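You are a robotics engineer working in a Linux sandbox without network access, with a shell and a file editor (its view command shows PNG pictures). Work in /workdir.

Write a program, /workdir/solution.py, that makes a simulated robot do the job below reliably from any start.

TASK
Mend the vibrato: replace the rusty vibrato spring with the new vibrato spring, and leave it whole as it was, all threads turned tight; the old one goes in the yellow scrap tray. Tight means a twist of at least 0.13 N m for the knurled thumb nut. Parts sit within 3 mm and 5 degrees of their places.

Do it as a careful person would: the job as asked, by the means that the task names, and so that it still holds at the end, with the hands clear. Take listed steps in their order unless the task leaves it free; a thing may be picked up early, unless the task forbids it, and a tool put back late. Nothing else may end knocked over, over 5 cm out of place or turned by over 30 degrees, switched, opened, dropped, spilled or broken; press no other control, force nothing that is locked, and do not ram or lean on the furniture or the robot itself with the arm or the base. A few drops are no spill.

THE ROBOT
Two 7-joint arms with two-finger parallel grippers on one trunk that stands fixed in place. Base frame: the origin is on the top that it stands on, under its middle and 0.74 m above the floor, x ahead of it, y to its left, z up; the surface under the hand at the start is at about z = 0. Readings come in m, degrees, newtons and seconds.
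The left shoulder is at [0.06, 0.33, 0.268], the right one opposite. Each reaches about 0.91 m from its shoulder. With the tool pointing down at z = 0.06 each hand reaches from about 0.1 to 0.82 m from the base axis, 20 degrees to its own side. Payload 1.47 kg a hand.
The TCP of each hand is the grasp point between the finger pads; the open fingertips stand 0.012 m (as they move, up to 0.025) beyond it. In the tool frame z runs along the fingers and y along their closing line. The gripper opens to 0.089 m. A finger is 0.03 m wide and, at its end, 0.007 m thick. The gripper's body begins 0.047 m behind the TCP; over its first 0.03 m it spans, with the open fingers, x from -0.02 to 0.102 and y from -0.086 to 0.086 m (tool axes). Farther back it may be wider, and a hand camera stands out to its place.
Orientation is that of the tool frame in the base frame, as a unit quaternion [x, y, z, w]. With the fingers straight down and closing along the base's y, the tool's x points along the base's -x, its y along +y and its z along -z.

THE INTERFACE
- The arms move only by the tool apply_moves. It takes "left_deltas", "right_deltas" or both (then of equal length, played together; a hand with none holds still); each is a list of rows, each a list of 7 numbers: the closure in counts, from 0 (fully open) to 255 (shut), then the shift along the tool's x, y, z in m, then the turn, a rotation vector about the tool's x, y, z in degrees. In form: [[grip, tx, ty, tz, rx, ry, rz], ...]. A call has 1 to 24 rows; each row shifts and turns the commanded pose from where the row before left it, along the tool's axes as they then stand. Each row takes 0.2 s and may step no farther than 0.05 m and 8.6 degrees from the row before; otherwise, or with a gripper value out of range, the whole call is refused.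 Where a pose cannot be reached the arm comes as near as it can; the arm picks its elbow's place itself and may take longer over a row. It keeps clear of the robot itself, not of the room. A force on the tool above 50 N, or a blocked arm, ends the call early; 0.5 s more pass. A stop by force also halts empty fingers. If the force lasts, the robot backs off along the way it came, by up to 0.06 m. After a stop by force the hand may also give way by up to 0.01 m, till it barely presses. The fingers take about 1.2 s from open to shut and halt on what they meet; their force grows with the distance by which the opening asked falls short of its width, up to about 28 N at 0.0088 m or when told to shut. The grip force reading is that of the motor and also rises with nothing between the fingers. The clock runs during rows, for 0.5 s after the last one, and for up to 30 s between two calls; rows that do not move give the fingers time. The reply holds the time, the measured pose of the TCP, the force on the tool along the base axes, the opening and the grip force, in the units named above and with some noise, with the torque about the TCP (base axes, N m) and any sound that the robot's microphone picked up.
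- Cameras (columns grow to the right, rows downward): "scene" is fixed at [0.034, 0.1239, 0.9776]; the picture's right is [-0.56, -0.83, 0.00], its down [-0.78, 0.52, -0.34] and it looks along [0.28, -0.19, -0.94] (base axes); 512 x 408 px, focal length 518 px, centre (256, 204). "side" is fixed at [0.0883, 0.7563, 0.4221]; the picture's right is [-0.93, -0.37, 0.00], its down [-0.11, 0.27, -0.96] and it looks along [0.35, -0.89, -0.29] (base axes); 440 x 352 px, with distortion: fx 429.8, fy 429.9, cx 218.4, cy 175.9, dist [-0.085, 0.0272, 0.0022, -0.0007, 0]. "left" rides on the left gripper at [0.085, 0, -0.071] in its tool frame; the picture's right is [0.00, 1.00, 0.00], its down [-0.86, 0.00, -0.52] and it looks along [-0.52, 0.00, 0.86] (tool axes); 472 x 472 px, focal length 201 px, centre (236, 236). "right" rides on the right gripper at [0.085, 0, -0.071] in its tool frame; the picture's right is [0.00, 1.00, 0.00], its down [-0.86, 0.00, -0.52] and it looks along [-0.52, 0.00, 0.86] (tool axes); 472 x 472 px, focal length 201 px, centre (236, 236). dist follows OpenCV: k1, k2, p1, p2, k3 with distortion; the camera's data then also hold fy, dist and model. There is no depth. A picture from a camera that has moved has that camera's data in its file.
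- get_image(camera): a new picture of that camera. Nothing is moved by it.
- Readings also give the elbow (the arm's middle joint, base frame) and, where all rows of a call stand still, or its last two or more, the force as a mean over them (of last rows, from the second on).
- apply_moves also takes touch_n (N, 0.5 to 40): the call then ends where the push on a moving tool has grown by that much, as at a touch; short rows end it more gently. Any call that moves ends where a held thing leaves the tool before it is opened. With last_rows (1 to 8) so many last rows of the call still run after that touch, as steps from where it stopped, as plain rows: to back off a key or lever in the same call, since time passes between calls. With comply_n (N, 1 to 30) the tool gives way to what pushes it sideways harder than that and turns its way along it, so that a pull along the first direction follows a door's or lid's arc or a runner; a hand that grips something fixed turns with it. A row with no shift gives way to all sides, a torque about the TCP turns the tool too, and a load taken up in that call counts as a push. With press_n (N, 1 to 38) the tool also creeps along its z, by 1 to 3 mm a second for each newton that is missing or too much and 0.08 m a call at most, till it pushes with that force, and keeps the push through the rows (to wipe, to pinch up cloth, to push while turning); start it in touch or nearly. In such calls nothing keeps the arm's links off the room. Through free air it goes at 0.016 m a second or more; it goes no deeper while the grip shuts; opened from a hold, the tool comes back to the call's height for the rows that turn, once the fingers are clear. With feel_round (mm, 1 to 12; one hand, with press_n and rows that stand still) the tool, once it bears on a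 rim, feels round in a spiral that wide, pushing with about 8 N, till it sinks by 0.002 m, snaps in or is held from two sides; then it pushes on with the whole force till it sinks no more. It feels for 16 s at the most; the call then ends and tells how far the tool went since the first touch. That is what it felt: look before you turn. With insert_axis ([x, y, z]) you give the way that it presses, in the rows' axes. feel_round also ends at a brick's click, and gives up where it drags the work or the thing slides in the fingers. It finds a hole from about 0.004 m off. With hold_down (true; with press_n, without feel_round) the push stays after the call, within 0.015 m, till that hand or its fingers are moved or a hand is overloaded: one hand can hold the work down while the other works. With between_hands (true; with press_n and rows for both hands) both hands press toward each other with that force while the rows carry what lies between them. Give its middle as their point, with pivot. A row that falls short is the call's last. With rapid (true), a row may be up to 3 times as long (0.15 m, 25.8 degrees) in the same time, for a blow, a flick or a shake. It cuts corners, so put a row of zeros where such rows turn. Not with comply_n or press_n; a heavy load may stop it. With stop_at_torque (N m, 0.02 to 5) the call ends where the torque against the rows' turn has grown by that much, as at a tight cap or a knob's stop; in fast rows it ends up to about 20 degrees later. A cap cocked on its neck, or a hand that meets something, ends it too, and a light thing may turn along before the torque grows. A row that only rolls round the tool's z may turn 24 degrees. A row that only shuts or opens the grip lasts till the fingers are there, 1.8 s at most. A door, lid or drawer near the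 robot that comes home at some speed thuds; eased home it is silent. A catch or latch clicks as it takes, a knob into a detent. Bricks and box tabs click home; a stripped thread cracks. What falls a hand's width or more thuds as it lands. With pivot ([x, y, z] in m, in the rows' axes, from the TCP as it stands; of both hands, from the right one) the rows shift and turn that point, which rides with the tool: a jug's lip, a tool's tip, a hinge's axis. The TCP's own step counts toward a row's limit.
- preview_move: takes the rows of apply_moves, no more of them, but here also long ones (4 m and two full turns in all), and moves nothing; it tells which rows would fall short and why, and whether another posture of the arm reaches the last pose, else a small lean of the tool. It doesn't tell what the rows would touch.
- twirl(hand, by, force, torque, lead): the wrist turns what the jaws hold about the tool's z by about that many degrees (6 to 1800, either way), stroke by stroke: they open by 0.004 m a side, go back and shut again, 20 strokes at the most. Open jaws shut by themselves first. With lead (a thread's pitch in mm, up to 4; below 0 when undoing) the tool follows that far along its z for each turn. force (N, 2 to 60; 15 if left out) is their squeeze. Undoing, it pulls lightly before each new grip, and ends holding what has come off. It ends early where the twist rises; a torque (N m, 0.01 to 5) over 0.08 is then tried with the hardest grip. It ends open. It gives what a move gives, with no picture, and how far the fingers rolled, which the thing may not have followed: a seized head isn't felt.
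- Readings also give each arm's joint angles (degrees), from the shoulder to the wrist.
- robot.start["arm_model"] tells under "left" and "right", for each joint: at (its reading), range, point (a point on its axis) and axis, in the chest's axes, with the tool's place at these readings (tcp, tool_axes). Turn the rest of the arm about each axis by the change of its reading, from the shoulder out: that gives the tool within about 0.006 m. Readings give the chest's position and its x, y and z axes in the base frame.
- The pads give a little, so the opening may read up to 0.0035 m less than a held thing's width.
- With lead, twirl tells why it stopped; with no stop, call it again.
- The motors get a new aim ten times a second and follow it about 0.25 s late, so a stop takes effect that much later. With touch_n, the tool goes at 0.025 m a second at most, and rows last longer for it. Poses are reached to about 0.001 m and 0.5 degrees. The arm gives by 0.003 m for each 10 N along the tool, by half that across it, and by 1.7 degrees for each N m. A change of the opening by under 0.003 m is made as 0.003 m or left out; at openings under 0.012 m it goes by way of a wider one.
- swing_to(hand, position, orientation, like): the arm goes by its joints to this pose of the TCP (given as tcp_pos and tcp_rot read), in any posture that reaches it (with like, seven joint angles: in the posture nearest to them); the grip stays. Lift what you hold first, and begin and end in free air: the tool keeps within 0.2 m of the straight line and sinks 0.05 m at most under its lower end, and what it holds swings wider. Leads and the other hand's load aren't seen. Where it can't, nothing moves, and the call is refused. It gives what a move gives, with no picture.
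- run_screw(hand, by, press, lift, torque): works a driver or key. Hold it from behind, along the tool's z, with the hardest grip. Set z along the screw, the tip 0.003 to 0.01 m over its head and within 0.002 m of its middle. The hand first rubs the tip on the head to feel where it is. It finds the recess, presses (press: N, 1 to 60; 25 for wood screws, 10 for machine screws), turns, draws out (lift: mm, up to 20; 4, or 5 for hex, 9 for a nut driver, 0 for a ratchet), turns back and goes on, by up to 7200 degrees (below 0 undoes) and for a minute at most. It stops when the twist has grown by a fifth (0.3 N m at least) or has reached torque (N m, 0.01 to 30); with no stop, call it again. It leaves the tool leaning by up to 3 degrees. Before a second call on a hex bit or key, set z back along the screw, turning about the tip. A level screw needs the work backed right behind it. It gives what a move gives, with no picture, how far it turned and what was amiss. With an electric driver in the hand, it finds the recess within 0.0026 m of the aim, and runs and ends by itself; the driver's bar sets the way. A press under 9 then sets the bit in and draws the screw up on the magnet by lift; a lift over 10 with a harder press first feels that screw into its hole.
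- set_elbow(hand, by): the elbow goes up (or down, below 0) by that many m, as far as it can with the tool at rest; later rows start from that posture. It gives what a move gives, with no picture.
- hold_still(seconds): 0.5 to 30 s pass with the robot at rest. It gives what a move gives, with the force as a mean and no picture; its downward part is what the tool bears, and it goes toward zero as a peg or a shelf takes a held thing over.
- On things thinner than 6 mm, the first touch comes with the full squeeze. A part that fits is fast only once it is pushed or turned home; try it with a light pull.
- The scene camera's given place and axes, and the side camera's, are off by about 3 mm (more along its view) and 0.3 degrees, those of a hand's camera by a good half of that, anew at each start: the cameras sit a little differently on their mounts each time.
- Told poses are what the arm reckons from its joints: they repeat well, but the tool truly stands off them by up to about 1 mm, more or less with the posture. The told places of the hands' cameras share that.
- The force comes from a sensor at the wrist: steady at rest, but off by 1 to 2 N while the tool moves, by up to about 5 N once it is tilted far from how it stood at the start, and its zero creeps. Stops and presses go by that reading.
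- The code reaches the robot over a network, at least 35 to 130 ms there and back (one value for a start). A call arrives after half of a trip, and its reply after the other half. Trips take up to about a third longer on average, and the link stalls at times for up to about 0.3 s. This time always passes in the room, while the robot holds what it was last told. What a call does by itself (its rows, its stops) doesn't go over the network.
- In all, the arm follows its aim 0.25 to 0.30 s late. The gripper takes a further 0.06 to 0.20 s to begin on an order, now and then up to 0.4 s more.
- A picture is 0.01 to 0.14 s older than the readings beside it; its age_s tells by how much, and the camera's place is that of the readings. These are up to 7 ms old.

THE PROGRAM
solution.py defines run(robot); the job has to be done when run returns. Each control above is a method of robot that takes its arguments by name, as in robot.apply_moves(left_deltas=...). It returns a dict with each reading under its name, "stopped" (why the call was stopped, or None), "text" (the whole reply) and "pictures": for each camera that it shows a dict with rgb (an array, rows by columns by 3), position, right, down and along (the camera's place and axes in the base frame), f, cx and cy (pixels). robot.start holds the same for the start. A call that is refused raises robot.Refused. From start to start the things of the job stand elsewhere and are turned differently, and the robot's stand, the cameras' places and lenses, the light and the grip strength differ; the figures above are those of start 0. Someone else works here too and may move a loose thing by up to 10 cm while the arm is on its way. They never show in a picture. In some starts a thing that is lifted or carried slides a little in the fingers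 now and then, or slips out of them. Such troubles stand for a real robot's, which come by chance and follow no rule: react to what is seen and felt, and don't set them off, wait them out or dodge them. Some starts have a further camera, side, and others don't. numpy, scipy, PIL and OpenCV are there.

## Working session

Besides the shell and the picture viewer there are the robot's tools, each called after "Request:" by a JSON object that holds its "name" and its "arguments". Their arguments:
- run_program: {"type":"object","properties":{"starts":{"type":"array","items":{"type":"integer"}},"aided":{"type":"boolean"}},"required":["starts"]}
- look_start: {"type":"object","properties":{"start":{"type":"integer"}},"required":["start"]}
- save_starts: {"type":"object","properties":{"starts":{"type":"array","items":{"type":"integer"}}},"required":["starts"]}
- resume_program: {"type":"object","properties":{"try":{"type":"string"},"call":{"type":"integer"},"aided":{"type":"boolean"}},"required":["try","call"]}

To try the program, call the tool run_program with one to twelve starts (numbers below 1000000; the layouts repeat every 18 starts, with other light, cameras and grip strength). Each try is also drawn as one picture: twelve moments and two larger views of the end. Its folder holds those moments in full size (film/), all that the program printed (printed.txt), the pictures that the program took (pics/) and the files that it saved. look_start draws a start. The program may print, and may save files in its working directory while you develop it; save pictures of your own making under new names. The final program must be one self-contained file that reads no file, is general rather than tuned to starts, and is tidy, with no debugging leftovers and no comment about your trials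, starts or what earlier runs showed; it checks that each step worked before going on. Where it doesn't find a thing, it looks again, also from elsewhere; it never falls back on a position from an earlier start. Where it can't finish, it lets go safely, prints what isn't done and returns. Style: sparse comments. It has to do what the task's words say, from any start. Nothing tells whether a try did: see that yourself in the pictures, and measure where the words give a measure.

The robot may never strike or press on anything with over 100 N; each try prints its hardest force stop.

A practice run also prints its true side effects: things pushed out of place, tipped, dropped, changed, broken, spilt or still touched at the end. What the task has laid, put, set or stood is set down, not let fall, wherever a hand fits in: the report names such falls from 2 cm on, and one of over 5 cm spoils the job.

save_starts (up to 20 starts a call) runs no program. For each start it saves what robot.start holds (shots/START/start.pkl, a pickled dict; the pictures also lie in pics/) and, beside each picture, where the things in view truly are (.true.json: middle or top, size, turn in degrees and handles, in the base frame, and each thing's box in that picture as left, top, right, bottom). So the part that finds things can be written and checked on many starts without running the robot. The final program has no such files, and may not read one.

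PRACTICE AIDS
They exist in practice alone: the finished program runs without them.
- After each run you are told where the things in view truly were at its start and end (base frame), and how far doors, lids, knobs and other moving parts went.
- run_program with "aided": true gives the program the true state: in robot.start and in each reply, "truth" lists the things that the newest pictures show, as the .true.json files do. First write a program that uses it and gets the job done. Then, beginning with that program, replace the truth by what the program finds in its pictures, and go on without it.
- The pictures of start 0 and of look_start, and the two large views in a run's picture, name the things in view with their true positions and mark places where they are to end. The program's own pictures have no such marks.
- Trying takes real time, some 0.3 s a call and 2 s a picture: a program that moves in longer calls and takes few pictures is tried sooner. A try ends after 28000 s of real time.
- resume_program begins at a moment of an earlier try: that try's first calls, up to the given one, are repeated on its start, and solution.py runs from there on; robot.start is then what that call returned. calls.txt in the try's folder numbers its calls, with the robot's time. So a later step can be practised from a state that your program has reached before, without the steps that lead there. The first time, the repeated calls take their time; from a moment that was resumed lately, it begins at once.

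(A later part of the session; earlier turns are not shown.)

```bash
cd /workdir && cat src/d_job.py
```

```text
# ---------------------------------------------------------------- the job

# Boxes (x0, x1, y0, y1, top) in the vibrato's frame; later ones lie over earlier ones.
WORKPLACE = [(-0.059, 0.161, -0.29, 0.31, BOARD_Z), (-0.036, 0.108, -0.048, 0.048, 0.024),
             (-0.002, 0.074, -0.092, 0.092, 0.024), (-0.024, 0.096, -0.08, 0.08, BLOCK_Z),
             (-0.02, 0.087, -0.07, 0.055, PLATE_Z), (-0.006, 0.09, 0.032, 0.048, 0.05),
             (-0.008, 0.092, -0.046, -0.03, 0.058), (-0.008, 0.008, -0.046, -0.03, 0.07),
             (-0.007, 0.007, -0.007, 0.007, STUD_Z), (-0.018, -0.002, 0.172, 0.188, 0.028),
             (0.095, 0.125, 0.266, 0.274, 0.02)]
LEAFLET_X, LEAFLET_SLOPE = 0.228, 1.4
TRAY = [(-0.051, 0.051, -0.044, 0.044, 0.036), (-0.044, 0.044, -0.037, 0.037, TRAY_Z)]
ARM_SPOTS = [(0.11, 0.155, 90), (0.11, 0.22, 180)]
NUT_SPOTS = [(0.135, 0.072), (0.135, -0.072), (0.065, 0.125), (0.055, 0.17), (0.05, 0.22)]
SPRING_SPOTS = [(0.13, -0.13), (0.07, -0.14), (0.0, -0.14), (0.135, -0.08), (0.13, -0.2), (0.135, 0.07)]
MEETING = np.array([0.35, 0.0, 0.33])   # where the hands pass the arm to each other
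ASSEMBLY = [NEW_SPRING, ARM, WASHER, NUT]


class Job:
    def __init__(self, robot):
        self.robot = robot
        self.hands = self.left, self.right = Hand(robot, "left"), Hand(robot, "right")
        self.block = self.tray = None
        self.stack = {part: part.top for part in (OLD_SPRING, ARM, WASHER, NUT)}
        self.loose = {}
        self.fallen = {}    # parts that are out of place, with the number of failed attempts to get them
        self.unseated = None
        self.prepared = self.scrapped = False
        self.failed_grasps = []

    # ---- room

    def other(self, hand):
        return self.right if hand is self.left else self.left

    def use(self, hand):
        self.other(hand).rest()
        return hand

    def hand_for(self, point, swap=False):
        hand = self.left if self.block.local(point)[1] > -0.05 else self.right
        cramped = gap(point, hand.column) < 0.22
        return self.use(self.other(hand) if swap != cramped else hand)

    def work_yaw(self, hand):
        return self.block.angle + 90 * hand.side

    def on_stud(self, part):
        z = self.stack.get(part, part.top) - part.height / 2
        return Sighting(self.block.at([0, 0, z]), 0, self.block.angle + 90, 1.0)

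    def heights(self, points, without=None):
        """Height of whatever stands under these points."""
        boxes = [(self.block, box) for box in WORKPLACE]
        if self.tray:
            boxes += [(self.tray, box) for box in TRAY]
        for part, seen in {**self.loose, **{part: self.on_stud(part) for part in self.stack}}.items():
            if part is not without:
                boxes.append((Frame(seen.centre, seen.heading), part.box(seen)))
        tops = np.maximum(0, LEAFLET_SLOPE * (self.block.local(points)[..., 0] - LEAFLET_X))
        boxes += [(Frame(hand.column, 0), (-0.05, 0.05, -0.05, 0.05, 0.3)) for hand in self.hands]
        for frame, (*bounds, top) in boxes:
            tops = np.where(inside(frame.local(points), *bounds), top if top == TRAY_Z else np.maximum(tops, top), tops)
        return tops

    def choose(self, hand, options, opening, part):
        """The pose, of (pose, cost) pairs, that best keeps the gripper clear and lies within reach."""
        def cost(pose):
            points = pose.position + pose.rotation.apply(gripper_points(opening))
            room = points[:, 2] - self.heights(points, part)
            wrist = pose.position + pose.rotation.apply([0, 0, -0.24])
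            cramped = max(0, 0.215 - gap(wrist, hand.column)) + 3 * max(0, 0.17 - gap(wrist, self.other(hand).column))
            twisted = max(0, abs(pose.yaw - hand.easy_yaw(pose.position)) - 110)
            return 10000 * max(0, -room.min()) + 20 * np.sum(np.maximum(0, 0.01 - room)) + 300 * cramped + twisted / 10

        for total, pose in sorted(((own + cost(pose), pose) for pose, own in options), key=lambda pair: pair[0])[:16]:
            if total < 350 and hand.can_reach(pose):
                return pose
        raise Setback(f"the {hand.name} hand has no way to get at the {part.name}")

    # ---- finding things

    def scene(self):
        self.left.rest()
        self.right.rest()
        return View(self.robot.get_image(camera="scene")["pictures"]["scene"])

    def look_at(self, hand, point, ahead=0.045, aside=0.0, z=CRUISE_Z, yaw=None):
        yaw = self.work_yaw(hand) if yaw is None else yaw
        position = flat(point, z) - Pose(point, yaw).rotation.apply([ahead, aside, 0])
        away = flat(position - hand.column)
        position += away * max(0, 0.2 / np.linalg.norm(away) - 1)
        if z == CRUISE_Z:
            position -= direction(self.block.angle) * max(0, self.block.local(position)[0] - LEAFLET_X + 0.02)
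        hand.rise()
        if not hand.held:
            hand.set_opening(0.0888, wait=False)
        for stage in hand.route(hand.pose(position, yaw)):
            hand.move(stage)
        hand.straighten()
        return hand.look()

    def surveys(self, hands):
        """Pictures of the whole workplace, from one place after another."""
        yield self.scene()
        for hand in hands:
            for x, y in ((0.24, 0.16), (0.24, -0.04), (0.34, 0.32)):
                yield self.look_at(self.use(hand), (x, y * hand.side), 0.04, 0, 0.24, 90 * hand.side)

    def find_block(self):
        for view in self.surveys(self.hands):
            self.block, quality = seek_block(view, (0.3, 0), 0.4)
            if quality > 0.15:
                middle = self.block.at([0.036, 0, 0])
                self.block, quality = seek_block(self.look_at(self.use(self.left), middle, 0.03, 0, 0.16, 90), middle, 0.2)
                if quality > 0.38:
                    return
        raise Setback("the vibrato was not found")

    def calibrate(self, hand):
        """Finds how the hand's camera sits on its mount, from three looks at the stud."""
        hand.lens_error = np.zeros(3)
        views, turns = [], []
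        for turn in (90, 0, -90):
            yaw = hand.easy_yaw(self.block.origin) + turn * hand.side
            views.append(self.look_at(hand, self.block.origin, 0.01, 0, CRUISE_Z - 0.002, yaw))
            turns.append(hand.rotation.as_matrix())
        block, error, quality = fit_mount(views, turns, self.block)
        if quality < 0.78 or np.linalg.norm(error) > 0.012:
            raise Setback(f"the {hand.name} camera's looks at the stud do not agree")
        self.block, hand.lens_error = block, error

    def register(self, hand):
        """Measures the vibrato's place anew, from over the stud."""
        for ahead, z in ((0.0, CRUISE_Z), (0.04, 0.18), (0.0, CRUISE_Z)):
            view = self.look_at(hand, self.block.origin, ahead, 0, z)
            block, quality = fit_block(view, self.block)
            if quality < 0.5:
                block, quality = max((block, quality), seek_block(view, self.block.origin, 0.25), key=lambda fit: fit[1])
            if quality > 0.44:
                moved, self.block = gap(block.origin, self.block.origin), block
                if z == CRUISE_Z and moved < 0.01:
                    return
        raise Setback("the vibrato could not be measured")

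    def find_tray(self, hand=None):
        def views():
            if self.tray and hand:
                yield self.look_at(hand, self.tray.origin, 0.085, 0, 0.15)
            yield from self.surveys([hand] if hand else [])

        for view in views():
            tray, score = next(matches(view, yellow, TRAY_PATTERN, self.block.origin, 0.45, 0.028, range(0, 180, 5)))
            if score > 0.7:
                self.tray = tray
                return True
        return False

    def plausible(self, part, point):
        """Whether a part could be here: the arm's bright metal passes for the new spring, the tray for brass."""
        if point[0] < 0 or self.block.local(point)[0] > LEAFLET_X + 0.015 or min(gap(point, hand.column) for hand in self.hands) < 0.09:
            return False
        arm = self.on_stud(ARM) if ARM in self.stack else self.loose.get(ARM)
        if part is NEW_SPRING and arm:
            return not inside(Frame(arm.centre, arm.heading).local(point), -0.056, 0.142, -0.018, 0.018)
        return not (part is NUT and self.tray and inside(self.tray.local(point), *TRAY[0][:4]))

    def supported(self, part, seen):
        """Whether the part, as seen, rests on something."""
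        tops = self.heights(grid_round(seen.centre, 0.05 if part is ARM else 0.016, 0), part)
        return tops.min() - 0.004 < seen.centre[2] - part.reach_down(seen) < tops.max() + 0.02

    def settle(self, part, seen, eye):
        """Moves a sighting along the line of sight to where the part would rest, if that is near."""
        sunk = self.heights(seen.centre, part) + part.reach_down(seen) - seen.centre[2]
        if not 3 < abs(seen.lean) < 75 and -0.003 < sunk < part.height / 2:
            seen.centre = seen.centre + (eye - seen.centre) * sunk / (eye[2] - seen.centre[2])

    def leads(self, part):
        """Places at which to look for a loose part, the likeliest first."""
        def spots(view, near, half):
            found = (s for s in part.spots([view], near, half, [0.02]) if self.plausible(part, s.centre))
            return sorted(islice(found, 8), key=lambda s: self.heights(s.centre, part) > 0.025)[:4]

        last = self.loose.pop(part, None)
        if last:
            yield from [last] if last.quality else []
            yield from spots(self.look_at(self.hand_for(last.centre), last.centre, 0.05, 0, 0.2), last.centre, 0.2)
            yield last
        for view in self.surveys(self.hands):
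            yield from spots(view, self.block.origin, 0.45)

    def inspect(self, hand, part, lead):
        """Looks at a place from several sides, until two of the pictures show the part there."""
        point, yaw, earlier, doubtful = lead.centre, self.work_yaw(hand), [], []
        looks = [(0.045, -0.04), (0.045, 0.04), (-0.005, 0.055), (-0.005, -0.055)]
        if part is ARM:
            point, yaw = point + 0.02 * direction(lead.heading), yaw + wrap(2 * (lead.heading - yaw)) / 2
            looks = [(0.06, -0.1), (0.06, 0.1), (0.045, 0.04), (0.045, -0.15)]
        for ahead, aside in looks:
            view = self.look_at(hand, point, ahead, aside, yaw=yaw)
            for views in ([other, view] for other in earlier):
                guesses = islice(part.spots(views, lead.centre, 0.035, np.arange(0.005, 0.095, 0.008)), 5)
                for guess in chain([lead] if lead.quality else [], guesses):
                    seen = part.examine(views, guess)
                    if seen and self.plausible(part, seen.centre):
                        self.settle(part, seen, (views[0].eye + view.eye) / 2)
                        if self.supported(part, seen):
                            if seen.quality > 0.53:
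                                return seen
                            doubtful.append(seen)
            earlier.append(view)
        return max(doubtful, key=lambda seen: seen.quality, default=None)

    def find(self, part, swap=False):
        tried = []
        for lead in self.leads(part):
            if all(gap(lead.centre, place) > 0.02 for place in tried):
                tried.append(lead.centre)
                hand = self.hand_for(lead.centre, swap)
                seen = self.inspect(hand, part, lead)
                if seen:
                    self.loose[part] = seen
                    return hand, seen
        raise Setback(f"the {part.name} was not found")

    # ---- handling parts

    def grasps(self, hand, part, seen):
        """Poses from which to grip a part, each with a cost; the straight and central ones cost least."""
        yaws = {seen.heading: 0, seen.heading + 180: 0}
        if part is not ARM and seen.lean < 12:
            yaws = dict.fromkeys(self.work_yaw(hand) + np.arange(0, 360, 30), 0)
        elif part.height > 0.02 and seen.lean > 55:
            yaws.update({seen.heading + 90: 30, seen.heading - 90: 30})
        to_stand = part.must_be_stood(seen)
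        tilts = {-28: 35, -42: 40, **({18: 0, 9: 1, 0: 2, -14: 30} if to_stand else {0: 0, 14: 8, -14: 8})}
        shifts = [0, -0.007, 0.007] + [-0.018, -0.03] * (part is ARM)
        if part is ARM and abs(wrap(2 * seen.roll)) < 90:
            shifts += [0.036, 0.048, 0.062]
        for yaw, lean, shift in product(yaws, tilts, shifts):
            tilt = lean + part.pitch(seen, yaw)
            turn = Pose(seen.centre, yaw, tilt).rotation
            along = direction(seen.heading, 90 + seen.lean) if part is ARM else turn.apply([-1, 0, 0])
            bite = part.bite + 0.004 * (shift > 0.02 and abs(seen.roll) > 90)
            pose = hand.pose(seen.centre + shift * along + turn.apply([0.004 * to_stand, 0, bite - TIP]), yaw, tilt)
            repeats = sum(gap(pose.position, old.position) < 0.005 and abs(wrap(2 * (yaw - old.yaw))) < 70
                          for old in self.failed_grasps)
            askew = abs(wrap(yaw - self.work_yaw(hand))) / 100
            yield pose, yaws[yaw] + tilts[lean] + 80 * abs(shift) ** 0.5 + 25 * repeats + askew

    def grasp(self, hand, part, seen, options=None):
        """Picks a loose part up; tells whether it now sits squarely in the fingers."""
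        opening = 2 * part.radius + 0.013
        goal = self.choose(hand, options or self.grasps(hand, part, seen), opening, part)
        hand.set_opening(opening, wait=False)
        hand.travel(goal.at_height(CRUISE_Z))
        self.failed_grasps.append(goal)
        hand.approach(goal, part.bite + part.radius + 0.005)
        if hand.position[2] > goal.position[2] + part.bite + 0.0005:
            raise Setback(f"the fingers met something on their way to the {part.name}")
        stand_up = part.must_be_stood(seen) and goal.tilt >= 0 and abs(wrap(2 * (goal.yaw - seen.heading))) < 90
        hand.grip(part, seen.centre, goal.tilt - part.pitch(seen, goal.yaw) - 72 * stand_up)
        self.failed_grasps.clear()
        hand.handle = wrap(seen.heading - goal.yaw)
        if hand.width < 0.015 and abs(hand.offset[0]) < 0.033:
            hand.roll = np.copysign(90, seen.roll)
        hand.rise(stride=0.01)
        if part is ARM and goal.tilt != hand.upright_tilt:
            hand.move(Pose(hand.goal.position, hand.goal.yaw, hand.upright_tilt))
        level = seen.lean < 12 and abs(wrap(2 * seen.roll)) < 50 and not hand.roll
        return level and goal.tilt == hand.upright_tilt == 0 and abs(hand.offset[0]) < 0.003

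    def unstack(self, part):
        """Notes that a part no longer counts as fitted, and is yet to be put away."""
        self.loose[part], self.fallen[part], self.unseated = self.on_stud(part), 0, None
        del self.stack[part]

    def take_from_stud(self, hand, part):
        self.register(hand)
        seen, depth = self.on_stud(part), TIP - part.bite + 0.001 * (part is NUT)
        goal = hand.pose(seen.centre + UP * depth, self.work_yaw(hand))
        hand.set_opening(2 * part.radius + 0.012)
        if hand.approach(goal, 0.016) and hand.position[2] > goal.position[2] + 0.002:
            raise Setback(f"the fingers met something on their way to the {part.name}")
        if part is NUT:
            self.unscrew(hand)
            seen.centre = hand.position - UP * depth
        self.unstack(part)
        hand.grip(part, seen.centre)
        hand.handle = 90 - 90 * hand.side
        hand.rise(stride=0.006)

    def unscrew(self, hand):
        for _ in range(6):
            if "come off" in hand.twirl(-1500):
                return
        raise Setback("the thumb nut does not come off")

    def set_down(self, hand, places):
        """Sets the held part down at one of the places, whichever is freest."""
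        part, tilt, options = hand.held, hand.upright_tilt, []
        for rank, place in enumerate(places):
            yaws = [place.angle - hand.handle] if part is ARM else self.work_yaw(hand) + np.arange(0, 360, 30)
            under = self.heights(grid_round(place.origin, part.radius + 0.004, 0), part)
            centre = flat(place.origin, self.heights(place.origin, part) + part.height / 2 + 0.003 * (abs(tilt) > 30))
            crowded = 100 * (under.max() > centre[2] - part.height / 2 + 0.001)
            options += [(hand.carrying(centre, yaw, tilt), rank + crowded + abs(wrap(yaw - self.work_yaw(hand))) / 100)
                        for yaw in yaws]
        goal = self.choose(hand, options, 2 * part.radius + 0.012, part)
        hand.travel(goal.at_height(CRUISE_Z))
        if not hand.move(goal.at_height(goal.position[2] + 0.012), 0.005, touch_n=3):
            if not hand.lower(goal.at_height(goal.position[2] - 0.018)):
                raise Setback(f"nothing took the weight of the {part.name}")
        centre = hand.position + hand.rotation.apply(hand.offset)
        hand.release()
        self.loose[part] = Sighting(centre, 0, goal.yaw + hand.handle, 1.0)
        self.fallen.pop(part, None)
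        if hand.roll:
            self.topple(hand, self.loose[part])
        hand.rise()

    def topple(self, hand, seen):
        """Tips the arm, which stands on its edge between the fingers, onto its underside."""
        away = direction(seen.heading + hand.roll)
        hand.shift(0.007 * UP)
        hand.set_opening(0.04)
        hand.shift(0.014 * away)
        hand.shift(0.014 * away + 0.004 * UP, 0.003)
        seen.centre = seen.centre + 0.016 * away - 0.006 * UP

    def turn_over(self, giver):
        """Passes the arm to the other hand, which takes it by the tail from the opposite side."""
        taker, posture = self.other(giver), [50, -14, -35, 150, 99, 74, -146]
        tail = MEETING + 0.038 * UP * np.cos(np.radians(giver.handle))
        giver.rise(MEETING[2], 0.03)
        giver.swing(giver.carrying(MEETING, 90 * giver.side, -90), posture)
        taker.set_opening(0.045, wait=False)
        taker.swing(taker.pose(tail + [0, (TIP - ARM.bite + 0.05) * taker.side, 0], 90 * taker.side, -90), posture)
        try:
            taker.shift([0, -0.05 * taker.side, 0], 0.005)
            taker.grip(ARM, MEETING)
            taker.handle = giver.handle
            giver.release()
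        finally:
            for hand in sorted(self.hands, key=lambda hand: hand.held is not None):
                if hand.held:
                    hand.move(hand.pose(hand.position, 90 * hand.side))
                else:
                    hand.shift([0, 0.06 * hand.side, 0])
                    hand.rest()
        return taker

    def tumble(self, hand):
        """Turns the held nut onto its other face: lays it on its side, grips it from above and tips it further."""
        hand.upright_tilt = -75
        self.park(hand)
        yaw = hand.goal.yaw
        hand, seen = self.find(NUT)
        if NUT.must_be_stood(seen):
            self.grasp(hand, NUT, seen, [(pose, cost) for pose, cost in self.grasps(hand, NUT, seen)
                                         if abs(wrap(pose.yaw - yaw)) < 90])
            self.park(hand)

    def park(self, hand):
        part = hand.held
        spots = ARM_SPOTS if part is ARM else NUT_SPOTS if part in (NUT, WASHER) else SPRING_SPOTS
        places = [Frame(self.block.at([x, y, 0]), self.block.angle + sum(heading)) for x, y, *heading in spots]
        nut = self.loose.get(NUT)
        if part is WASHER and nut and nut.lean == 0:
            # On the nut the washer stands clear of the board and is easy to grip again.
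            places.insert(0, Frame(nut.centre, 0))
        self.set_down(hand, places)

    def fetch(self, part, swap):
        """Gets a loose part squarely into a hand, setting it down and taking it anew if need be."""
        for _ in range(5):
            hand, seen = self.find(part, swap)
            if self.grasp(hand, part, seen):
                if abs(seen.roll) < 90:
                    return hand
                hand = self.turn_over(hand)
            self.park(hand)
            swap = False
        raise Setback(f"the {part.name} does not come to stand straight")

    def stack_height(self, hand):
        """Feels, with the fingertips astride the stud, how high the parts on it reach."""
        self.register(hand)
        hand.set_opening(0.013)
        goal = hand.pose(self.block.at([0, 0, 0.05 + TIP]), self.work_yaw(hand))
        hand.reach(goal.at_height(0.118), 0.001)
        hand.move(goal, 0.003, touch_n=3)
        height = hand.position[2] - TIP - 0.0005
        hand.rise()
        return height

    def seat(self, hand, level):
        """Works the held part down the stud until the TCP is at the level; tells how far it stays above."""
        feels = 0
        for _ in range(8):
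            before = hand.position[2]
            hand.lower(hand.goal.at_height(level - 0.006), 4)
            if hand.position[2] < level + hand.held.snag:
                break
            if before - hand.position[2] < 0.001:
                feels += 1
                if feels > 2:
                    break
                hand.feel_for_hole()
        return hand.position[2] - level

    def put_on_stud(self, hand):
        part = hand.held
        self.register(hand)
        seat = self.block.at([0, 0, part.seat + part.height / 2 + 0.006 * (part is NUT)])
        yaw = self.block.angle + 90 - hand.handle if part is ARM else self.work_yaw(hand)
        goal = hand.carrying(seat, yaw)
        entry = goal.position[2] + STUD_Z - seat[2] + part.height / 2
        hand.travel(goal.at_height(CRUISE_Z))
        hand.reach(goal.at_height(min(entry + 0.006, CRUISE_Z)), 0.0006, 0.01)
        short = self.seat(hand, goal.position[2])
        if part is NUT and short < -0.0025:
            hand.rise(stride=0.006)
            self.tumble(hand)
            raise Setback("the thumb nut slid past the start of its thread, and has been turned over")
        if short > (0.002 if part is NUT else 0.008):
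            hand.rise(stride=0.006)
            self.park(hand)
            raise Setback(f"the {part.name} did not go onto the stud")
        self.loose.pop(part, None)
        self.fallen.pop(part, None)
        self.stack[part] = part.top + 0.006 * (part is NUT)
        if part is not NUT:
            hand.release()

    def tighten(self, hand):
        above_washer = WASHER.top + TIP + 0.0045
        for _ in range(4):
            if "torque" in hand.twirl(1500, torque=0.2):
                return True
            hand.move(hand.goal.at_height(max(hand.position[2], above_washer)))
        return False

    # ---- steps

    def recover(self):
        for hand in self.hands:
            if hand.held:
                self.let_go(hand)
            elif hand.position[2] < CRUISE_Z - 0.01 and hand.reading("opening") > 0.015 and hand.closure > 180:
                hand.release()
            if hand.lost:
                part, hand.lost = hand.lost, None
                below = Sighting(flat(hand.position, BOARD_Z), 0, hand.goal.yaw + hand.handle)
                self.loose[part] = self.on_stud(part) if gap(hand.position, self.block.origin) < 0.004 else below
                self.fallen[part] = 0
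            hand.rise()

    def let_go(self, hand):
        part = hand.held
        try:
            hand.lower(hand.goal.at_height(0.015))
            hand.release()
        except Setback:
            pass
        hand.lost = part

    def prepare(self, _, swap):
        for hand in self.hands if swap else self.hands[::-1]:
            if not hand.resting:
                hand.unfold()
        self.find_block()
        for hand in self.hands:
            self.calibrate(self.use(hand))
        self.find_tray()
        self.prepared = True

    def hold(self, part, swap):
        """Takes a part that is to come off, from the stud or from where it fell."""
        if part in self.stack:
            hand = self.hand_for((part is OLD_SPRING and self.tray or self.block).origin, swap)
            self.take_from_stud(hand, part)
        else:
            hand, seen = self.find(part, swap)
            self.grasp(hand, part, seen)
        return hand

    def remove(self, part, swap):
        doubtful = part is self.unseated
        hand = self.hold(part, swap)
        self.park(hand)
        if doubtful and self.stack:
            self.measure(hand)

    def measure(self, hand):
        """Feels the top of the stack; strikes off the parts that are not there, and tells whether the rest is home."""
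        height = self.stack_height(hand)
        for part in reversed(list(self.stack)):
            if height > part.top - (0.005 if part is NUT else 0.002):
                self.stack[part] = height
                self.unseated = part if abs(height - part.top) > 0.002 else None
                return not self.unseated
            self.unstack(part)
        return True

    def in_tray(self, part, swap):
        hand, seen = self.find(part, swap)
        return self.find_tray(hand) and inside(self.tray.local(seen.centre), *TRAY[1][:4]) and seen.centre[2] < 0.04

    def scrap(self, part, swap):
        if part in self.stack or not self.in_tray(part, swap):
            hand = self.hold(part, swap)
            for _ in range(3):
                before = self.tray
                if not self.find_tray(hand):
                    raise Setback("the scrap tray was not found")
                if before and gap(before.origin, self.tray.origin) < 0.02:
                    break
            self.set_down(hand, [Frame(self.tray.at([x, 0, 0]), 0) for x in (0, -0.015, 0.015)])
            if not self.in_tray(part, swap):
                raise Setback("the rusty spring is not in the tray")
        self.scrapped = True
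        self.fallen.pop(part, None)

    def mount(self, part, swap):
        hand = self.fetch(part, swap)
        self.put_on_stud(hand)
        self.unseated = part
        tight = part is not NUT or self.tighten(hand)
        home = self.measure(hand)
        if part not in self.stack:
            raise Setback(f"the {part.name} is not on the stud")
        if not (home and tight):
            self.unseated = part
            raise Setback(f"the {part.name} is not home")

    def buried(self, part):
        """Whether a fallen part that cannot be got may lie under the arm."""
        seen = self.loose.get(part)
        return self.fallen[part] >= 2 and (not seen or inside(self.block.local(seen.centre), -0.045, 0.045, -0.07, 0.16))

    def next_step(self):
        """What to do next, and with which part; None when all is done."""
        if not self.prepared:
            return self.prepare, None
        top = next(reversed(self.stack), None)
        due = next((part for part in ASSEMBLY if part not in self.stack), None) if self.scrapped else OLD_SPRING
        if self.unseated or (ARM in self.stack and any(map(self.buried, self.fallen))):
            return self.remove, top
        for part in reversed(self.fallen):
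            if part is not due:
                return self.remove, part
        if due is OLD_SPRING:
            return (self.scrap, due) if top in (OLD_SPRING, None) else (self.remove, top)
        return due and (self.mount, due)

    def undone(self):
        missing = [part for part in ASSEMBLY if part not in self.stack or part is self.unseated or not self.scrapped]
        return ["put the rusty spring in the tray"] * (not self.scrapped) + [f"fit the {part.name}" for part in missing]

    def run(self):
        setbacks = in_a_row = 0
        while self.next_step() and setbacks < 30 and in_a_row < 8:
            step, part = self.next_step()
            try:
                step(part, swap=in_a_row % 3 == 2)
                in_a_row = 0
            except (Setback, self.robot.Refused) as setback:
                print(f"Setback: {setback}.")
                setbacks, in_a_row = setbacks + 1, in_a_row + 1
                if part and part not in self.stack:
                    self.fallen[part] = self.fallen.get(part, 0) + 1
                self.recover()
        for hand in self.hands:
            hand.rest()
        print(f"Not done: {', '.join(self.undone())}." if self.undone() else "The vibrato is mended.")


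def run(robot):
    Job(robot).run()
```

```bash
cd /workdir && cat src/a_head.py src/b_vision.py
```

```text
"""Replace the rusty spring of a guitar vibrato and put the vibrato together again."""
from dataclasses import dataclass
from itertools import chain, islice, permutations, product

import cv2
import numpy as np
from scipy.spatial.transform import Rotation

UP = np.array([0.0, 0.0, 1.0])
BOARD_Z, BLOCK_Z, PLATE_Z, STUD_Z, TRAY_Z = 0.012, 0.029, 0.034, 0.084, 0.016
CRUISE_Z = 0.132    # at this height of the TCP a held part clears the stud
TIP = 0.025         # from the TCP to the tips of the nearly shut fingers


class Setback(Exception):
    """A step went wrong, but another attempt may mend it."""


# ---------------------------------------------------------------- geometry

def flat(point, z=0.0):
    return np.array([point[0], point[1], z])


def gap(a, b):
    return float(np.hypot(a[0] - b[0], a[1] - b[1]))


def wrap(angle):
    return (angle + 180) % 360 - 180


def ramp(value, low, high):
    return np.clip((value - low) / (high - low), 0, 1)


def bearing(vector):
    return float(np.degrees(np.arctan2(vector[1], vector[0])))


def direction(heading, lean=90.0):
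    heading, lean = np.radians(heading), np.radians(lean)
    return np.array([np.sin(lean) * np.cos(heading), np.sin(lean) * np.sin(heading), np.cos(lean)])


def turned(points, angle):
    c, s = np.cos(np.radians(angle)), np.sin(np.radians(angle))
    return np.asarray(points, float) @ np.array([[c, s, 0], [-s, c, 0], [0, 0, 1]])


def inside(points, x0, x1, y0, y1):
    return (points[..., 0] > x0) & (points[..., 0] < x1) & (points[..., 1] > y0) & (points[..., 1] < y1)


def grid_round(centre, half, z, cell=0.002):
    span = np.arange(-round(half / cell), round(half / cell) + 1) * cell
    x, y = np.meshgrid(centre[0] + span, centre[1] + span, indexing="ij")
    return np.stack([x, y, np.full_like(x, z)], -1)


def polygon(corners, z, spacing=0.003):
    """Points and tangents along a closed outline."""
    corners = np.array([[x, y, z] for x, y in corners])
    points, tangents = [], []
    for a, b in zip(corners, np.roll(corners, -1, axis=0)):
        length = np.linalg.norm(b - a)
        share = np.arange(spacing, length - spacing / 2, spacing) / length
        points.append(a + share[:, None] * (b - a))
        tangents.append(np.tile((b - a) / length, (len(share), 1)))
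    return np.vstack(points), np.vstack(tangents)


def rectangle(x0, x1, y0, y1, z, spacing=0.003):
    return polygon([(x0, y0), (x1, y0), (x1, y1), (x0, y1)], z, spacing)


def circle(centre, radius, axis=UP, count=24):
    u = np.cross(axis, [0.6, 0.8, 0.0] if abs(axis[2]) > 0.7 else UP)
    u = u / np.linalg.norm(u)
    angle = np.linspace(0, 2 * np.pi, count, endpoint=False)[:, None]
    spokes = np.cos(angle) * u + np.sin(angle) * np.cross(axis, u)
    return centre + radius * spokes, np.cross(axis, spokes)


def joined(*curves):
    return tuple(np.vstack(column) for column in zip(*curves))


def climb(score, start, steps, halvings=4):
    """Pattern search for the nearest maximum."""
    best, steps = np.array(start, float), np.array(steps, float)
    top = score(best)
    for _ in range(halvings):
        for _ in range(12):
            before = top
            for step in np.diag(steps)[steps > 0]:
                for trial in (best + step, best - step):
                    value = score(trial)
                    if value > top:
                        best, top = trial, value
                        break
            if top == before:
                break
        steps = steps / 2
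    return best, float(top)


@dataclass
class Frame:
    """A place and a turn about the vertical."""
    origin: np.ndarray
    angle: float

    def at(self, local):
        return self.origin + turned(local, self.angle)

    def local(self, points):
        return turned(np.asarray(points) - self.origin, -self.angle)


@dataclass
class Pose:
    """A pose of the tool: at tilt 0 it points down, and a positive tilt lowers its camera."""
    position: np.ndarray
    yaw: float
    tilt: float = 0.0

    @property
    def rotation(self):
        return Rotation.from_euler("ZY", [self.yaw, 180 - self.tilt], degrees=True)

    def at_height(self, z):
        return Pose(flat(self.position, z), self.yaw, self.tilt)


# ---------------------------------------------------------------- vision

class View:
    """A picture with its camera."""

    def __init__(self, picture):
        self.f, self.middle = picture["f"], np.array([picture["cx"], picture["cy"]]) - 0.5
        self.eye = np.array(picture["position"], float)
        self.axes = np.array([picture[key] for key in ("right", "down", "along")])
        rgb = cv2.GaussianBlur(picture["rgb"].astype(np.float32), (0, 0), 0.7) + 3
        self.root = np.sqrt(rgb)
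        self.warm = np.log(rgb[..., 0] / rgb[..., 1])
        self.yellow = np.log(rgb[..., 1] / rgb[..., 2])
        self.maps = {}

    def project(self, points):
        q = (points - self.eye) @ self.axes.T
        return q[..., :2] / np.maximum(q[..., 2:], 1e-3) * self.f + self.middle

    def pixel_size(self, point):
        return float((point - self.eye) @ self.axes[2] / self.f)

    def slide(self, point, z):
        """The point at another height that shows at the same place in the picture."""
        return self.eye + (point - self.eye) * (z - self.eye[2]) / (point[2] - self.eye[2])

    @staticmethod
    def read(image, pixels):
        return cv2.remap(image, np.asarray(pixels, np.float32), None, cv2.INTER_LINEAR)

    def colour(self, material):
        """How much each pixel looks like the material, from 0 to 1."""
        if material not in self.maps:
            self.maps[material] = material(self).astype(np.float32)
        return self.maps[material]

    def plan(self, material, grid):
        return self.read(self.colour(material), self.project(grid))

    def beside(self, image, points, tangents, offsets):
        """Samples of the image to the sides of a curve, at offsets in pixels."""
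        here = self.project(points)
        along = self.project(points + 1e-4 * tangents) - here
        normal = along[:, ::-1] * [1, -1] / (np.linalg.norm(along, axis=1, keepdims=True) + 1e-9)
        return self.read(image, here + np.array(offsets)[:, None, None] * normal)

    def edge(self, points, tangents, reach=1.0):
        """How clear an edge the picture has along a curve, from 0 to 1."""
        a, b = self.beside(self.root, points, tangents, (-reach, reach))
        step = np.linalg.norm(a - b, axis=-1)
        return float(np.mean(step / (step + 2.0) * (np.minimum(a, b).min(-1) > 1.7)))


def brass(view):
    shining = ramp(view.yellow - view.warm, 0.22, 0.32) * ramp(view.root[..., 1], 13.5, 14.5)
    return np.maximum(shining, ramp(view.yellow, 0.55, 0.85) * ramp(view.warm, 0.85, 0.65))


def fibre(view):
    return ramp(view.warm, 0.45, 0.85) * ramp(view.warm - view.yellow, 0.1, 0.4)


def rust(view):
    return ramp(view.warm, 0.25, 0.42) * ramp(view.warm, 0.9, 0.7) * ramp(view.yellow - view.warm, 0.55, 0.25)


def wood(view):
    return ramp(view.warm + view.yellow, 0.35, 0.55) * ramp(view.yellow, 0.85, 0.7) * ramp(view.warm, 0.6, 0.45)


def yellow(view):
    return ramp(view.yellow, 0.5, 0.66) * ramp(view.warm, 0.7, 0.55)


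def colourless(view):
    return ramp(view.yellow, 0.45, 0.35) * ramp(view.warm, 0.35, 0.25)


def bright_wire(view):
    thin = cv2.morphologyEx(view.root[..., 2], cv2.MORPH_TOPHAT, np.ones((9, 9), np.uint8))
    return ramp(thin, 0.4, 1.0) * colourless(view)


def bright_bar(view):
    return ramp(cv2.morphologyEx(view.root[..., 2], cv2.MORPH_TOPHAT, np.ones((25, 25))), 0.5, 2.5) * colourless(view)


def glitter(view):
    return ramp(cv2.morphologyEx(view.root[..., 2], cv2.MORPH_GRADIENT, np.ones((3, 3))), 0.6, 1.6) * colourless(view)


def clutter(view):
    return ramp(cv2.morphologyEx(view.root, cv2.MORPH_GRADIENT, np.ones((3, 3))).max(-1), 0.5, 1.0)


def blur(plan, inner, outer):
    """The mean of a plan over a ring round each of its cells."""
    distance = np.linalg.norm(grid_round((0, 0), outer, 0), axis=-1)
    ring = ((inner <= distance) & (distance < outer)).astype(np.float32)
    return cv2.filter2D(plan, -1, ring / ring.sum())


def dark_dots(view, centre, half):
    """The places, on a level plane, of the picture's clearest small dark dots."""
    grid = grid_round(centre, half, PLATE_Z, 0.0012)
    offsets = [0] + [0.0052 * direction(heading) for heading in range(0, 360, 45)]
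    middle, *around = (view.read(view.root[..., 1], view.project(grid + offset)) for offset in offsets)
    depth = (np.min(around, 0) - middle) / (np.min(around, 0) + 2)
    peaks = depth >= cv2.dilate(depth, np.ones((7, 7))).clip(0.04)
    return grid[peaks][np.argsort(-depth[peaks])[:30]]


def matches(view, material, pattern, centre, half, z, angles=range(0, 360, 5)):
    """Places and turns of a pattern of weighted boxes, as seen from above, with their scores, the best first."""
    reach = max(np.hypot(max(-x0, x1), max(-y0, y1)) for x0, x1, y0, y1, _ in pattern)
    grid, window = grid_round(centre, half, z), grid_round((0, 0), reach, 0)
    plan, scores = view.plan(material, grid), []
    for angle in angles:
        local, kernel = turned(window, -angle), np.zeros(window.shape[:2], np.float32)
        for *bounds, weight in pattern:
            kernel[inside(local, *bounds)] = weight
        scores.append(cv2.filter2D(plan, -1, kernel / kernel.clip(0).sum(), borderType=cv2.BORDER_CONSTANT))
    turns, scores = np.argmax(scores, 0), np.max(scores, 0)
    while True:
        best = np.unravel_index(scores.argmax(), scores.shape)
        yield Frame(flat(grid[best]), angles[turns[best]]), float(scores[best])
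        scores[np.linalg.norm(grid - grid[best], axis=-1) < 0.03] = -1


def fit_edges(score, start, steps):
    """Climbs an edge score, first with a wide reach, then with a narrow one."""
    steps = np.array(steps, float)
    for reach, share, halvings in ((4.0, 1, 2), (2.0, 1 / 3, 2), (1.0, 1 / 6, 4)):
        start, quality = climb(lambda pose: score(pose, reach), start, steps * share, halvings)
    return start, quality


# The vibrato's frame has its origin under the stud and its y along the handle.
BLOCK_EDGES = joined(rectangle(-0.0242, 0.0958, -0.08, 0.08, BLOCK_Z),
                     rectangle(0.0263, 0.0698, -0.0118, 0.0158, PLATE_Z, 0.0012))
BLOCK_PATTERN = [(-0.05, 0.122, -0.106, 0.106, -0.5), (-0.036, 0.108, -0.048, 0.048, 1),
                 (-0.002, 0.074, -0.092, 0.092, 1), (-0.024, 0.096, -0.08, 0.08, 1),
                 (-0.014, 0.086, -0.068, 0.054, -0.7)]
TRAY_PATTERN = [(-0.065, 0.065, -0.057, 0.057, -1), (-0.05, 0.05, -0.0425, 0.0425, 1)]


def block_edge(view, pose, reach=1.0):
    points, tangents = BLOCK_EDGES
    return view.edge(flat(pose) + turned(points, pose[2]), turned(tangents, pose[2]), reach)


def fit_block(view, guess):
    start = [*guess.origin[:2], guess.angle]
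    pose, quality = max(fit_edges(lambda p, reach: block_edge(view, p, reach), start, [0.003, 0.003, 1.5]),
                        climb(lambda p: block_edge(view, p), start, [0.0005, 0.0005, 0.25]), key=lambda fit: fit[1])
    return Frame(flat(pose), wrap(pose[2])), quality


def seek_block(view, near, half):
    """Finds the vibrato by its wooden block, then by its edges, whichever way round it stands."""
    frame, score = next(matches(view, wood, BLOCK_PATTERN, near, half, BLOCK_Z))
    guesses = (frame, Frame(frame.at([0.072, 0, 0]), frame.angle + 180))
    frame, quality = max((fit_block(view, guess) for guess in guesses), key=lambda fit: fit[1])
    return frame, quality * (score > 0.3)


@dataclass
class Sighting:
    """Where a part is: the middle of its bore, its lean from upright and the heading of lean or handle."""
    centre: np.ndarray
    lean: float = 0.0
    heading: float = 0.0
    quality: float = 0.0
    roll: float = 0.0   # of the arm, about its handle


@dataclass(eq=False)
class Part:
    name: str
    radius: float
    height: float
    seat: float     # height of its underside on the stud
    bite: float     # how far the fingertips reach past its middle
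    squeeze: float  # the opening asked to hold it
    snag: float     # the least by which it stays high when it misses its seat

    @property
    def top(self):
        return self.seat + self.height

    def reach_down(self, seen):
        """How far the part reaches below its middle."""
        lean = np.radians(seen.lean)
        return self.radius * abs(np.sin(lean)) + self.height / 2 * abs(np.cos(lean))

    def must_be_stood(self, seen):
        return seen.lean > 55 and self not in (OLD_SPRING, ARM)

    def pitch(self, seen, yaw):
        """The tilt of the tool, at this yaw, that matches the part's slope."""
        return 0

    def box(self, seen):
        return -self.radius, self.radius, -self.radius, self.radius, seen.centre[2] + self.reach_down(seen)


@dataclass(eq=False)
class Ring(Part):
    material: object
    bore: float

    def likeness(self, views, grid):
        plan = np.min([view.plan(self.material, grid) for view in views], 0)
        return blur(plan, 0, self.radius) - blur(plan, self.radius + 0.007, self.radius + 0.014)

    def spots(self, views, centre, half, heights):
        """Places where a patch of the part's colour and size shows, the clearest first."""
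        grids = np.array([grid_round(centre, half + 0.04, z) for z in heights])
        scores = np.array([self.likeness(views, grid) for grid in grids])
        scores[np.linalg.norm(flat(centre)[:2] - grids[..., :2], axis=-1) > half] = 0
        while scores.max() > 0.15:
            spot = grids[np.unravel_index(scores.argmax(), scores.shape)]
            scores[np.linalg.norm(grids[..., :2] - spot[:2], axis=-1) < 0.02] = 0
            yield Sighting(spot)

    def overlap(self, view, near):
        """Makes a function that tells how well the part's outline covers its colour in the picture."""
        scale = view.pixel_size(near)
        half = int((0.024 + self.radius) / scale)
        corner = np.round(view.project(near)) - half
        span = np.arange(2 * half + 1)
        patch = view.read(view.colour(self.material), np.stack(np.meshgrid(span, span), -1) + corner)
        hole, margin = (cv2.getStructuringElement(cv2.MORPH_ELLIPSE, (2 * int(size / scale) + 3,) * 2)
                        for size in (self.bore, 0.003))
        patch = cv2.morphologyEx(patch, cv2.MORPH_CLOSE, hole)

        def share(centre, axis):
            rim = circle(centre, self.radius, axis)[0]
            rims = view.project(np.vstack([rim + axis * self.height / 2, rim - axis * self.height / 2]))
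            hull = cv2.convexHull(((rims - corner) * 16).astype(np.int32))
            shape = cv2.fillConvexPoly(np.zeros(patch.shape, np.uint8), hull, 255, cv2.LINE_AA, 4)
            covered, around = shape / np.float32(255), cv2.dilate(shape, margin) / np.float32(255)
            both = (patch * covered).sum()
            return both / (covered.sum() + (patch * around).sum() - both + 1)

        return share

    def fit_outline(self, views, near, starts, turn_steps, bonus=lambda centre, axis: 0):
        """Fits the outline to the colour in all views; the quality is that of the worst one."""
        shares = [self.overlap(view, near) for view in views]

        def score(pose):
            axis = direction(pose[4], pose[3])
            return np.mean([share(pose[:3], axis) for share in shares]) + bonus(pose[:3], axis)

        steps = np.array([0.003, 0.003, 0.004, *turn_steps])
        rough = max((climb(score, [*near, *start], steps, 1) for start in starts), key=lambda fit: fit[1])
        pose, _ = climb(score, rough[0], steps / 2, 3)
        axis = direction(pose[4], pose[3])
        quality = min(share(pose[:3], axis) for share in shares) + bonus(pose[:3], axis)
        axis = axis if axis[2] >= 0 else -axis
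        return Sighting(pose[:3], float(np.degrees(np.arccos(axis[2]))), bearing(axis), float(quality))

    def rim_edge(self, view, centre, axis=UP):
        axis = axis * np.sign(axis @ (view.eye - centre)) * self.height / 2
        near, far, axis = centre + axis, centre - axis, axis / np.linalg.norm(axis)
        points, tangents = circle(far, self.radius, axis, 48)
        facing = (points - far) @ (view.eye - far) > self.radius ** 2
        return view.edge(*joined(circle(near, self.radius, axis, 48), circle(near, self.bore, axis),
                                 (points[facing], tangents[facing])))

    def sharpen(self, views, seen, turn_step):
        def score(pose):
            return np.mean([self.rim_edge(view, pose[:3], direction(pose[4], pose[3])) for view in views])

        pose, edge = climb(score, [*seen.centre, seen.lean, seen.heading], [0.0006, 0.0006, 0.0012, turn_step, turn_step])
        return Sighting(pose[:3], abs(pose[3]), pose[4], seen.quality), edge

    def examine(self, views, guess):
        upright = self.fit_outline(views, guess.centre, [(0, 0)], (0, 0))
        starts = [(90, h) for h in range(0, 180, 30)] + [(30, h) for h in range(0, 360, 90)]
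        leaning = self.fit_outline(views, upright.centre, starts, (12, 15))
        (upright, upright_edge), (leaning, leaning_edge) = self.sharpen(views, upright, 0), self.sharpen(views, leaning, 3)
        leans = leaning.lean > 12 and leaning.quality + 2 * leaning_edge > upright.quality + 2 * upright_edge + 0.06
        seen = leaning if leans else upright
        return seen if seen.quality > (0.66 if leans else 0.58) else None


class Coil(Ring):
    """A bright spring, known by its top turn when it stands and by its bands when it lies."""

    def likeness(self, views, grid):
        wire, busy = (np.min([view.plan(material, grid) for view in views], 0) for material in (glitter, clutter))
        return blur(wire, 0, self.radius) - blur(busy, 0.021, 0.04)

    def top_turn(self, view, centre):
        points, tangents = circle(centre + UP * 0.011, 0.0094, UP, 48)
        side = 0.0024 / view.pixel_size(centre)
        a, middle, b = view.beside(view.root[..., 2], points, tangents, (-side, 0, side))
        ridge = (middle - (a + b) / 2).reshape(12, 4).mean(1)
        return float(np.mean(ridge / (np.abs(ridge) + 0.7)))

    def bands(self, view, centre, axis):
        along, angle = np.meshgrid(np.linspace(-0.011, 0.011, 23), np.radians(np.linspace(-60, 60, 9)))
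        along, angle, sideways = along.reshape(-1, 1), angle.reshape(-1, 1), np.cross(axis, UP)
        points = centre + along * axis + 0.01 * (np.sin(angle) * sideways + np.cos(angle) * UP)
        wire = np.cos(angle) * sideways - np.sin(angle) * UP
        steps = np.array([0.0011 * wire, -0.0011 * wire, 0.0011 * axis + 0 * wire, -0.0011 * axis + 0 * wire])
        grey = view.read(view.root[..., 2], view.project(points + steps))
        change = np.abs(grey[::2] - grey[1::2])
        with_wire, across_wire = np.mean(change / (change + 1), axis=1)
        return float(across_wire - with_wire)

    def examine(self, views, guess):
        def ring(centre):
            return np.mean([self.top_turn(view, centre) for view in views])

        def banded(centre, axis):
            return np.mean([self.bands(view, centre, axis) for view in views])

        rough = self.fit_outline(views, guess.centre, [(0, 0)], (0, 0))
        shifts = np.mgrid[-4:5:2, -4:5:2, -9:10:3].reshape(3, -1).T * 0.001
        starts = sorted(rough.centre + shifts, key=ring)[-4:]
        centre, clear = max((climb(ring, start, [0.001, 0.001, 0.002]) for start in starts), key=lambda fit: fit[1])
        if clear > 0.55 and rough.quality > 0.35:
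            return Sighting(centre, quality=clear)
        lying = self.fit_outline(views, rough.centre, [(90, h) for h in range(0, 180, 30)], (0, 15), banded)
        return lying if lying.quality > 0.55 and banded(lying.centre, direction(lying.heading)) > 0.12 else None


def lever_face(face):
    """The arm's edges and smooth places with its top (1) or underside (-1) in view; the handle is flush with the top."""
    edges = joined(polygon([(-0.0485, 0.009), (0.0132, 0.0127), (0.0132, -0.0127), (-0.0485, -0.009)], 0.0042 * face),
                   polygon([(0.014, 0.0062), (0.135, 0.0082), (0.135, -0.0082), (0.014, -0.0062)], 0.0042),
                   circle(np.array([0, 0, 0.005 * face]), 0.0033, UP, 40),
                   circle(np.array([-0.038, 0, 0.005 * face]), 0.0028, UP, 30))
    lengths = (*np.arange(-0.03, -0.007, 0.003), *np.arange(0.019, 0.128, 0.003))
    return edges, joined(*[([x, y, 0.004], [0, 1, 0]) for y in (-0.004, 0, 0.004) for x in lengths])


def lever_side(side):
    """The same with the arm on its edge and one of its sides in view."""
    points, tangents = joined(rectangle(-0.048, 0.013, -0.0045, 0.0045, 0, 0.0015), rectangle(0.014, 0.135, 0.003, 0.005, 0))
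    points[:, 2] = side * np.interp(points[:, 0], [-0.0485, 0.0132, 0.014, 0.135], [0.0085, 0.0122, 0.0062, 0.0082])
    smooth = [([x, side * 0.01, z], [0, 0, 1]) for z in (-0.002, 0.002) for x in np.arange(-0.042, 0.01, 0.002)]
    smooth += [([x, side * 0.007, z], [1, 0, 0]) for z in (-0.008, 0.016) for x in np.arange(0.02, 0.1, 0.003)]
    return (points[:, [0, 2, 1]], tangents[:, [0, 2, 1]]), joined(*smooth)


class Lever(Part):
    """The vibrato arm; its frame has its origin in the stud's hole and its x along the handle."""
    FACES, SIDES = ({sign: model(sign) for sign in (1, -1)} for model in (lever_face, lever_side))
    ON_EDGE = [(-0.056, 0.05, -0.014, 0.014, -0.6), (0.014, 0.05, -0.006, 0.006, 0.2), (-0.048, 0.013, -0.005, 0.005, 1)]

    def reach_down(self, seen):
        return super().reach_down(Sighting(seen.centre, seen.roll))

    def box(self, seen):
        return -0.05, 0.136, *super().box(seen)[2:]

    def pitch(self, seen, yaw):
        return round(-seen.lean * np.cos(np.radians(yaw - seen.heading))) * (abs(seen.lean) > 4)

    def clarity(self, views, pose, reach):
        """How clearly the edges show at a pose (place, heading, pitch, roll) that stays above the table."""
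        turn, total = Rotation.from_euler("ZYX", pose[3:], degrees=True).as_matrix().T, 0
        models, normal = (self.FACES, turn[2]) if abs(turn[1, 2]) < 0.85 else (self.SIDES, turn[1])
        for view in views:
            for (points, tangents), weight in zip(models[1 if (view.eye - pose[:3]) @ normal > 0 else -1], (1, -0.8)):
                total += weight * view.edge(pose[:3] + points @ turn, tangents @ turn, reach)
        return total / len(views) + 20 * min(0, pose[2], pose[2] + 0.135 * turn[0, 2])

    def spots(self, views, centre, half, heights):
        """Poses that put the hub's holes on dark dots of a picture, or its side on a bright bar, the clearest first."""
        def lying(view, hole, tail):
            for z, pitch in product(np.arange(0.008, 0.09, 0.004), range(-30, 31, 5)):
                a, b = view.slide(hole, z), view.slide(tail, z + 0.038 * np.sin(np.radians(pitch)))
                if abs(np.linalg.norm(a - b) - 0.038) < 0.002:
                    yield np.array([*(a - 0.005 * UP), bearing(a - b), pitch, 0])

        def on_edge(view, bar):
            for z, turn, pitch, roll in product((0.024, 0.036, 0.05), (-3, 0, 3), (-5, 3, 11), (90, -90)):
                yield np.array([*(view.slide(flat(bar.origin, 0.036), z) - 0.011 * UP), bar.angle + turn, pitch, roll])

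        def score(pose):
            return self.clarity(views, pose, 2.0)

        groups = [list(lying(view, *pair)) for view in views
                  for pair in permutations(dark_dots(view, centre, half + 0.16), 2) if 0.029 < gap(*pair) < 0.058]
        groups += [list(on_edge(view, bar)) for view in views
                   for bar, _ in islice(matches(view, bright_bar, self.ON_EDGE, centre, half + 0.16, 0.036), 5)]
        starts = sorted((max((score(pose), *pose) for pose in group) for group in groups if group), reverse=True)
        fits = [climb(score, start[1:], [0.001, 0.001, 0.003, 1.5, 3, 0], 2) for start in starts[:24]]
        for pose, quality in sorted(fits, key=lambda fit: abs(fit[0][5]) / 900 - fit[1]):
            if quality > 0.38:
                yield Sighting(pose[:3], pose[4], pose[3], quality, pose[5])

    def examine(self, views, guess):
        def score(pose, reach):
            return self.clarity(views, pose, reach)

        def refine(start):
            steps = np.array([0.003, 0.003, 0.003, 1.5, 3, 12])
            return max((fit_edges(score, start, steps * share) for share in (1, 0.3)), key=lambda fit: fit[1])

        pose, quality = refine([*guess.centre, guess.heading, guess.lean, guess.roll])
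        for _ in range(2):
            pose, quality = max((pose, quality), refine(pose + [0, 0, 0, 0, 0, 180]), key=lambda fit: fit[1])
        return Sighting(pose[:3], pose[4], pose[3], quality, wrap(pose[5])) if quality > 0.44 else None


OLD_SPRING = Ring("rusty spring", 0.011, 0.025, 0.036, 0.002, 0.0, 0.0028, rust, 0.0077)
NEW_SPRING = Coil("new spring", 0.011, 0.025, 0.036, 0.002, 0.0, 0.0028, bright_wire, 0.0077)
ARM = Lever("vibrato arm", 0.011, 0.010, 0.061, 0.004, 0.0, 0.006)
WASHER = Ring("washer", 0.0131, 0.003, 0.071, 0.0045, 0.016, 0.006, fibre, 0.0035)
NUT = Ring("thumb nut", 0.0105, 0.011, 0.074, 0.004, 0.0, 0.0018, brass, 0.0033)


def fit_mount(views, turns, block):
    """The vibrato's place and the camera's error on its mount that best explain looks from several sides."""
    def clarity(view, pose, reach):
        return block_edge(view, pose, reach) + NUT.rim_edge(view, flat(pose, NUT.top - NUT.height / 2))

    def error(values):
        return np.array([values[3] - 0.65 * values[5], values[4], values[5]])

    def score(values, reach):
        for view, eye, turn in zip(views, eyes, turns):
            view.eye = eye - turn @ error(values)
        return np.mean([clarity(view, values, reach) for view in views])

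    eyes = [view.eye for view in views]
    poses = grid_round(block.origin, 0.012, block.angle, 0.001).reshape(-1, 3)
    seen = [max(poses, key=lambda pose: clarity(view, pose, 2.0))[:2] for view in views]
    system = np.vstack([np.hstack([np.eye(2), turn[:2, :2]]) for turn in turns])
    x, y, *lateral = np.linalg.lstsq(system, np.concatenate(seen), rcond=None)[0]
    values, quality = fit_edges(score, [x, y, block.angle, *lateral, 0], [0.0006, 0.0006, 1, 0.0006, 0.0006, 0.003])
    return Frame(flat(values), values[2]), error(values), quality
```

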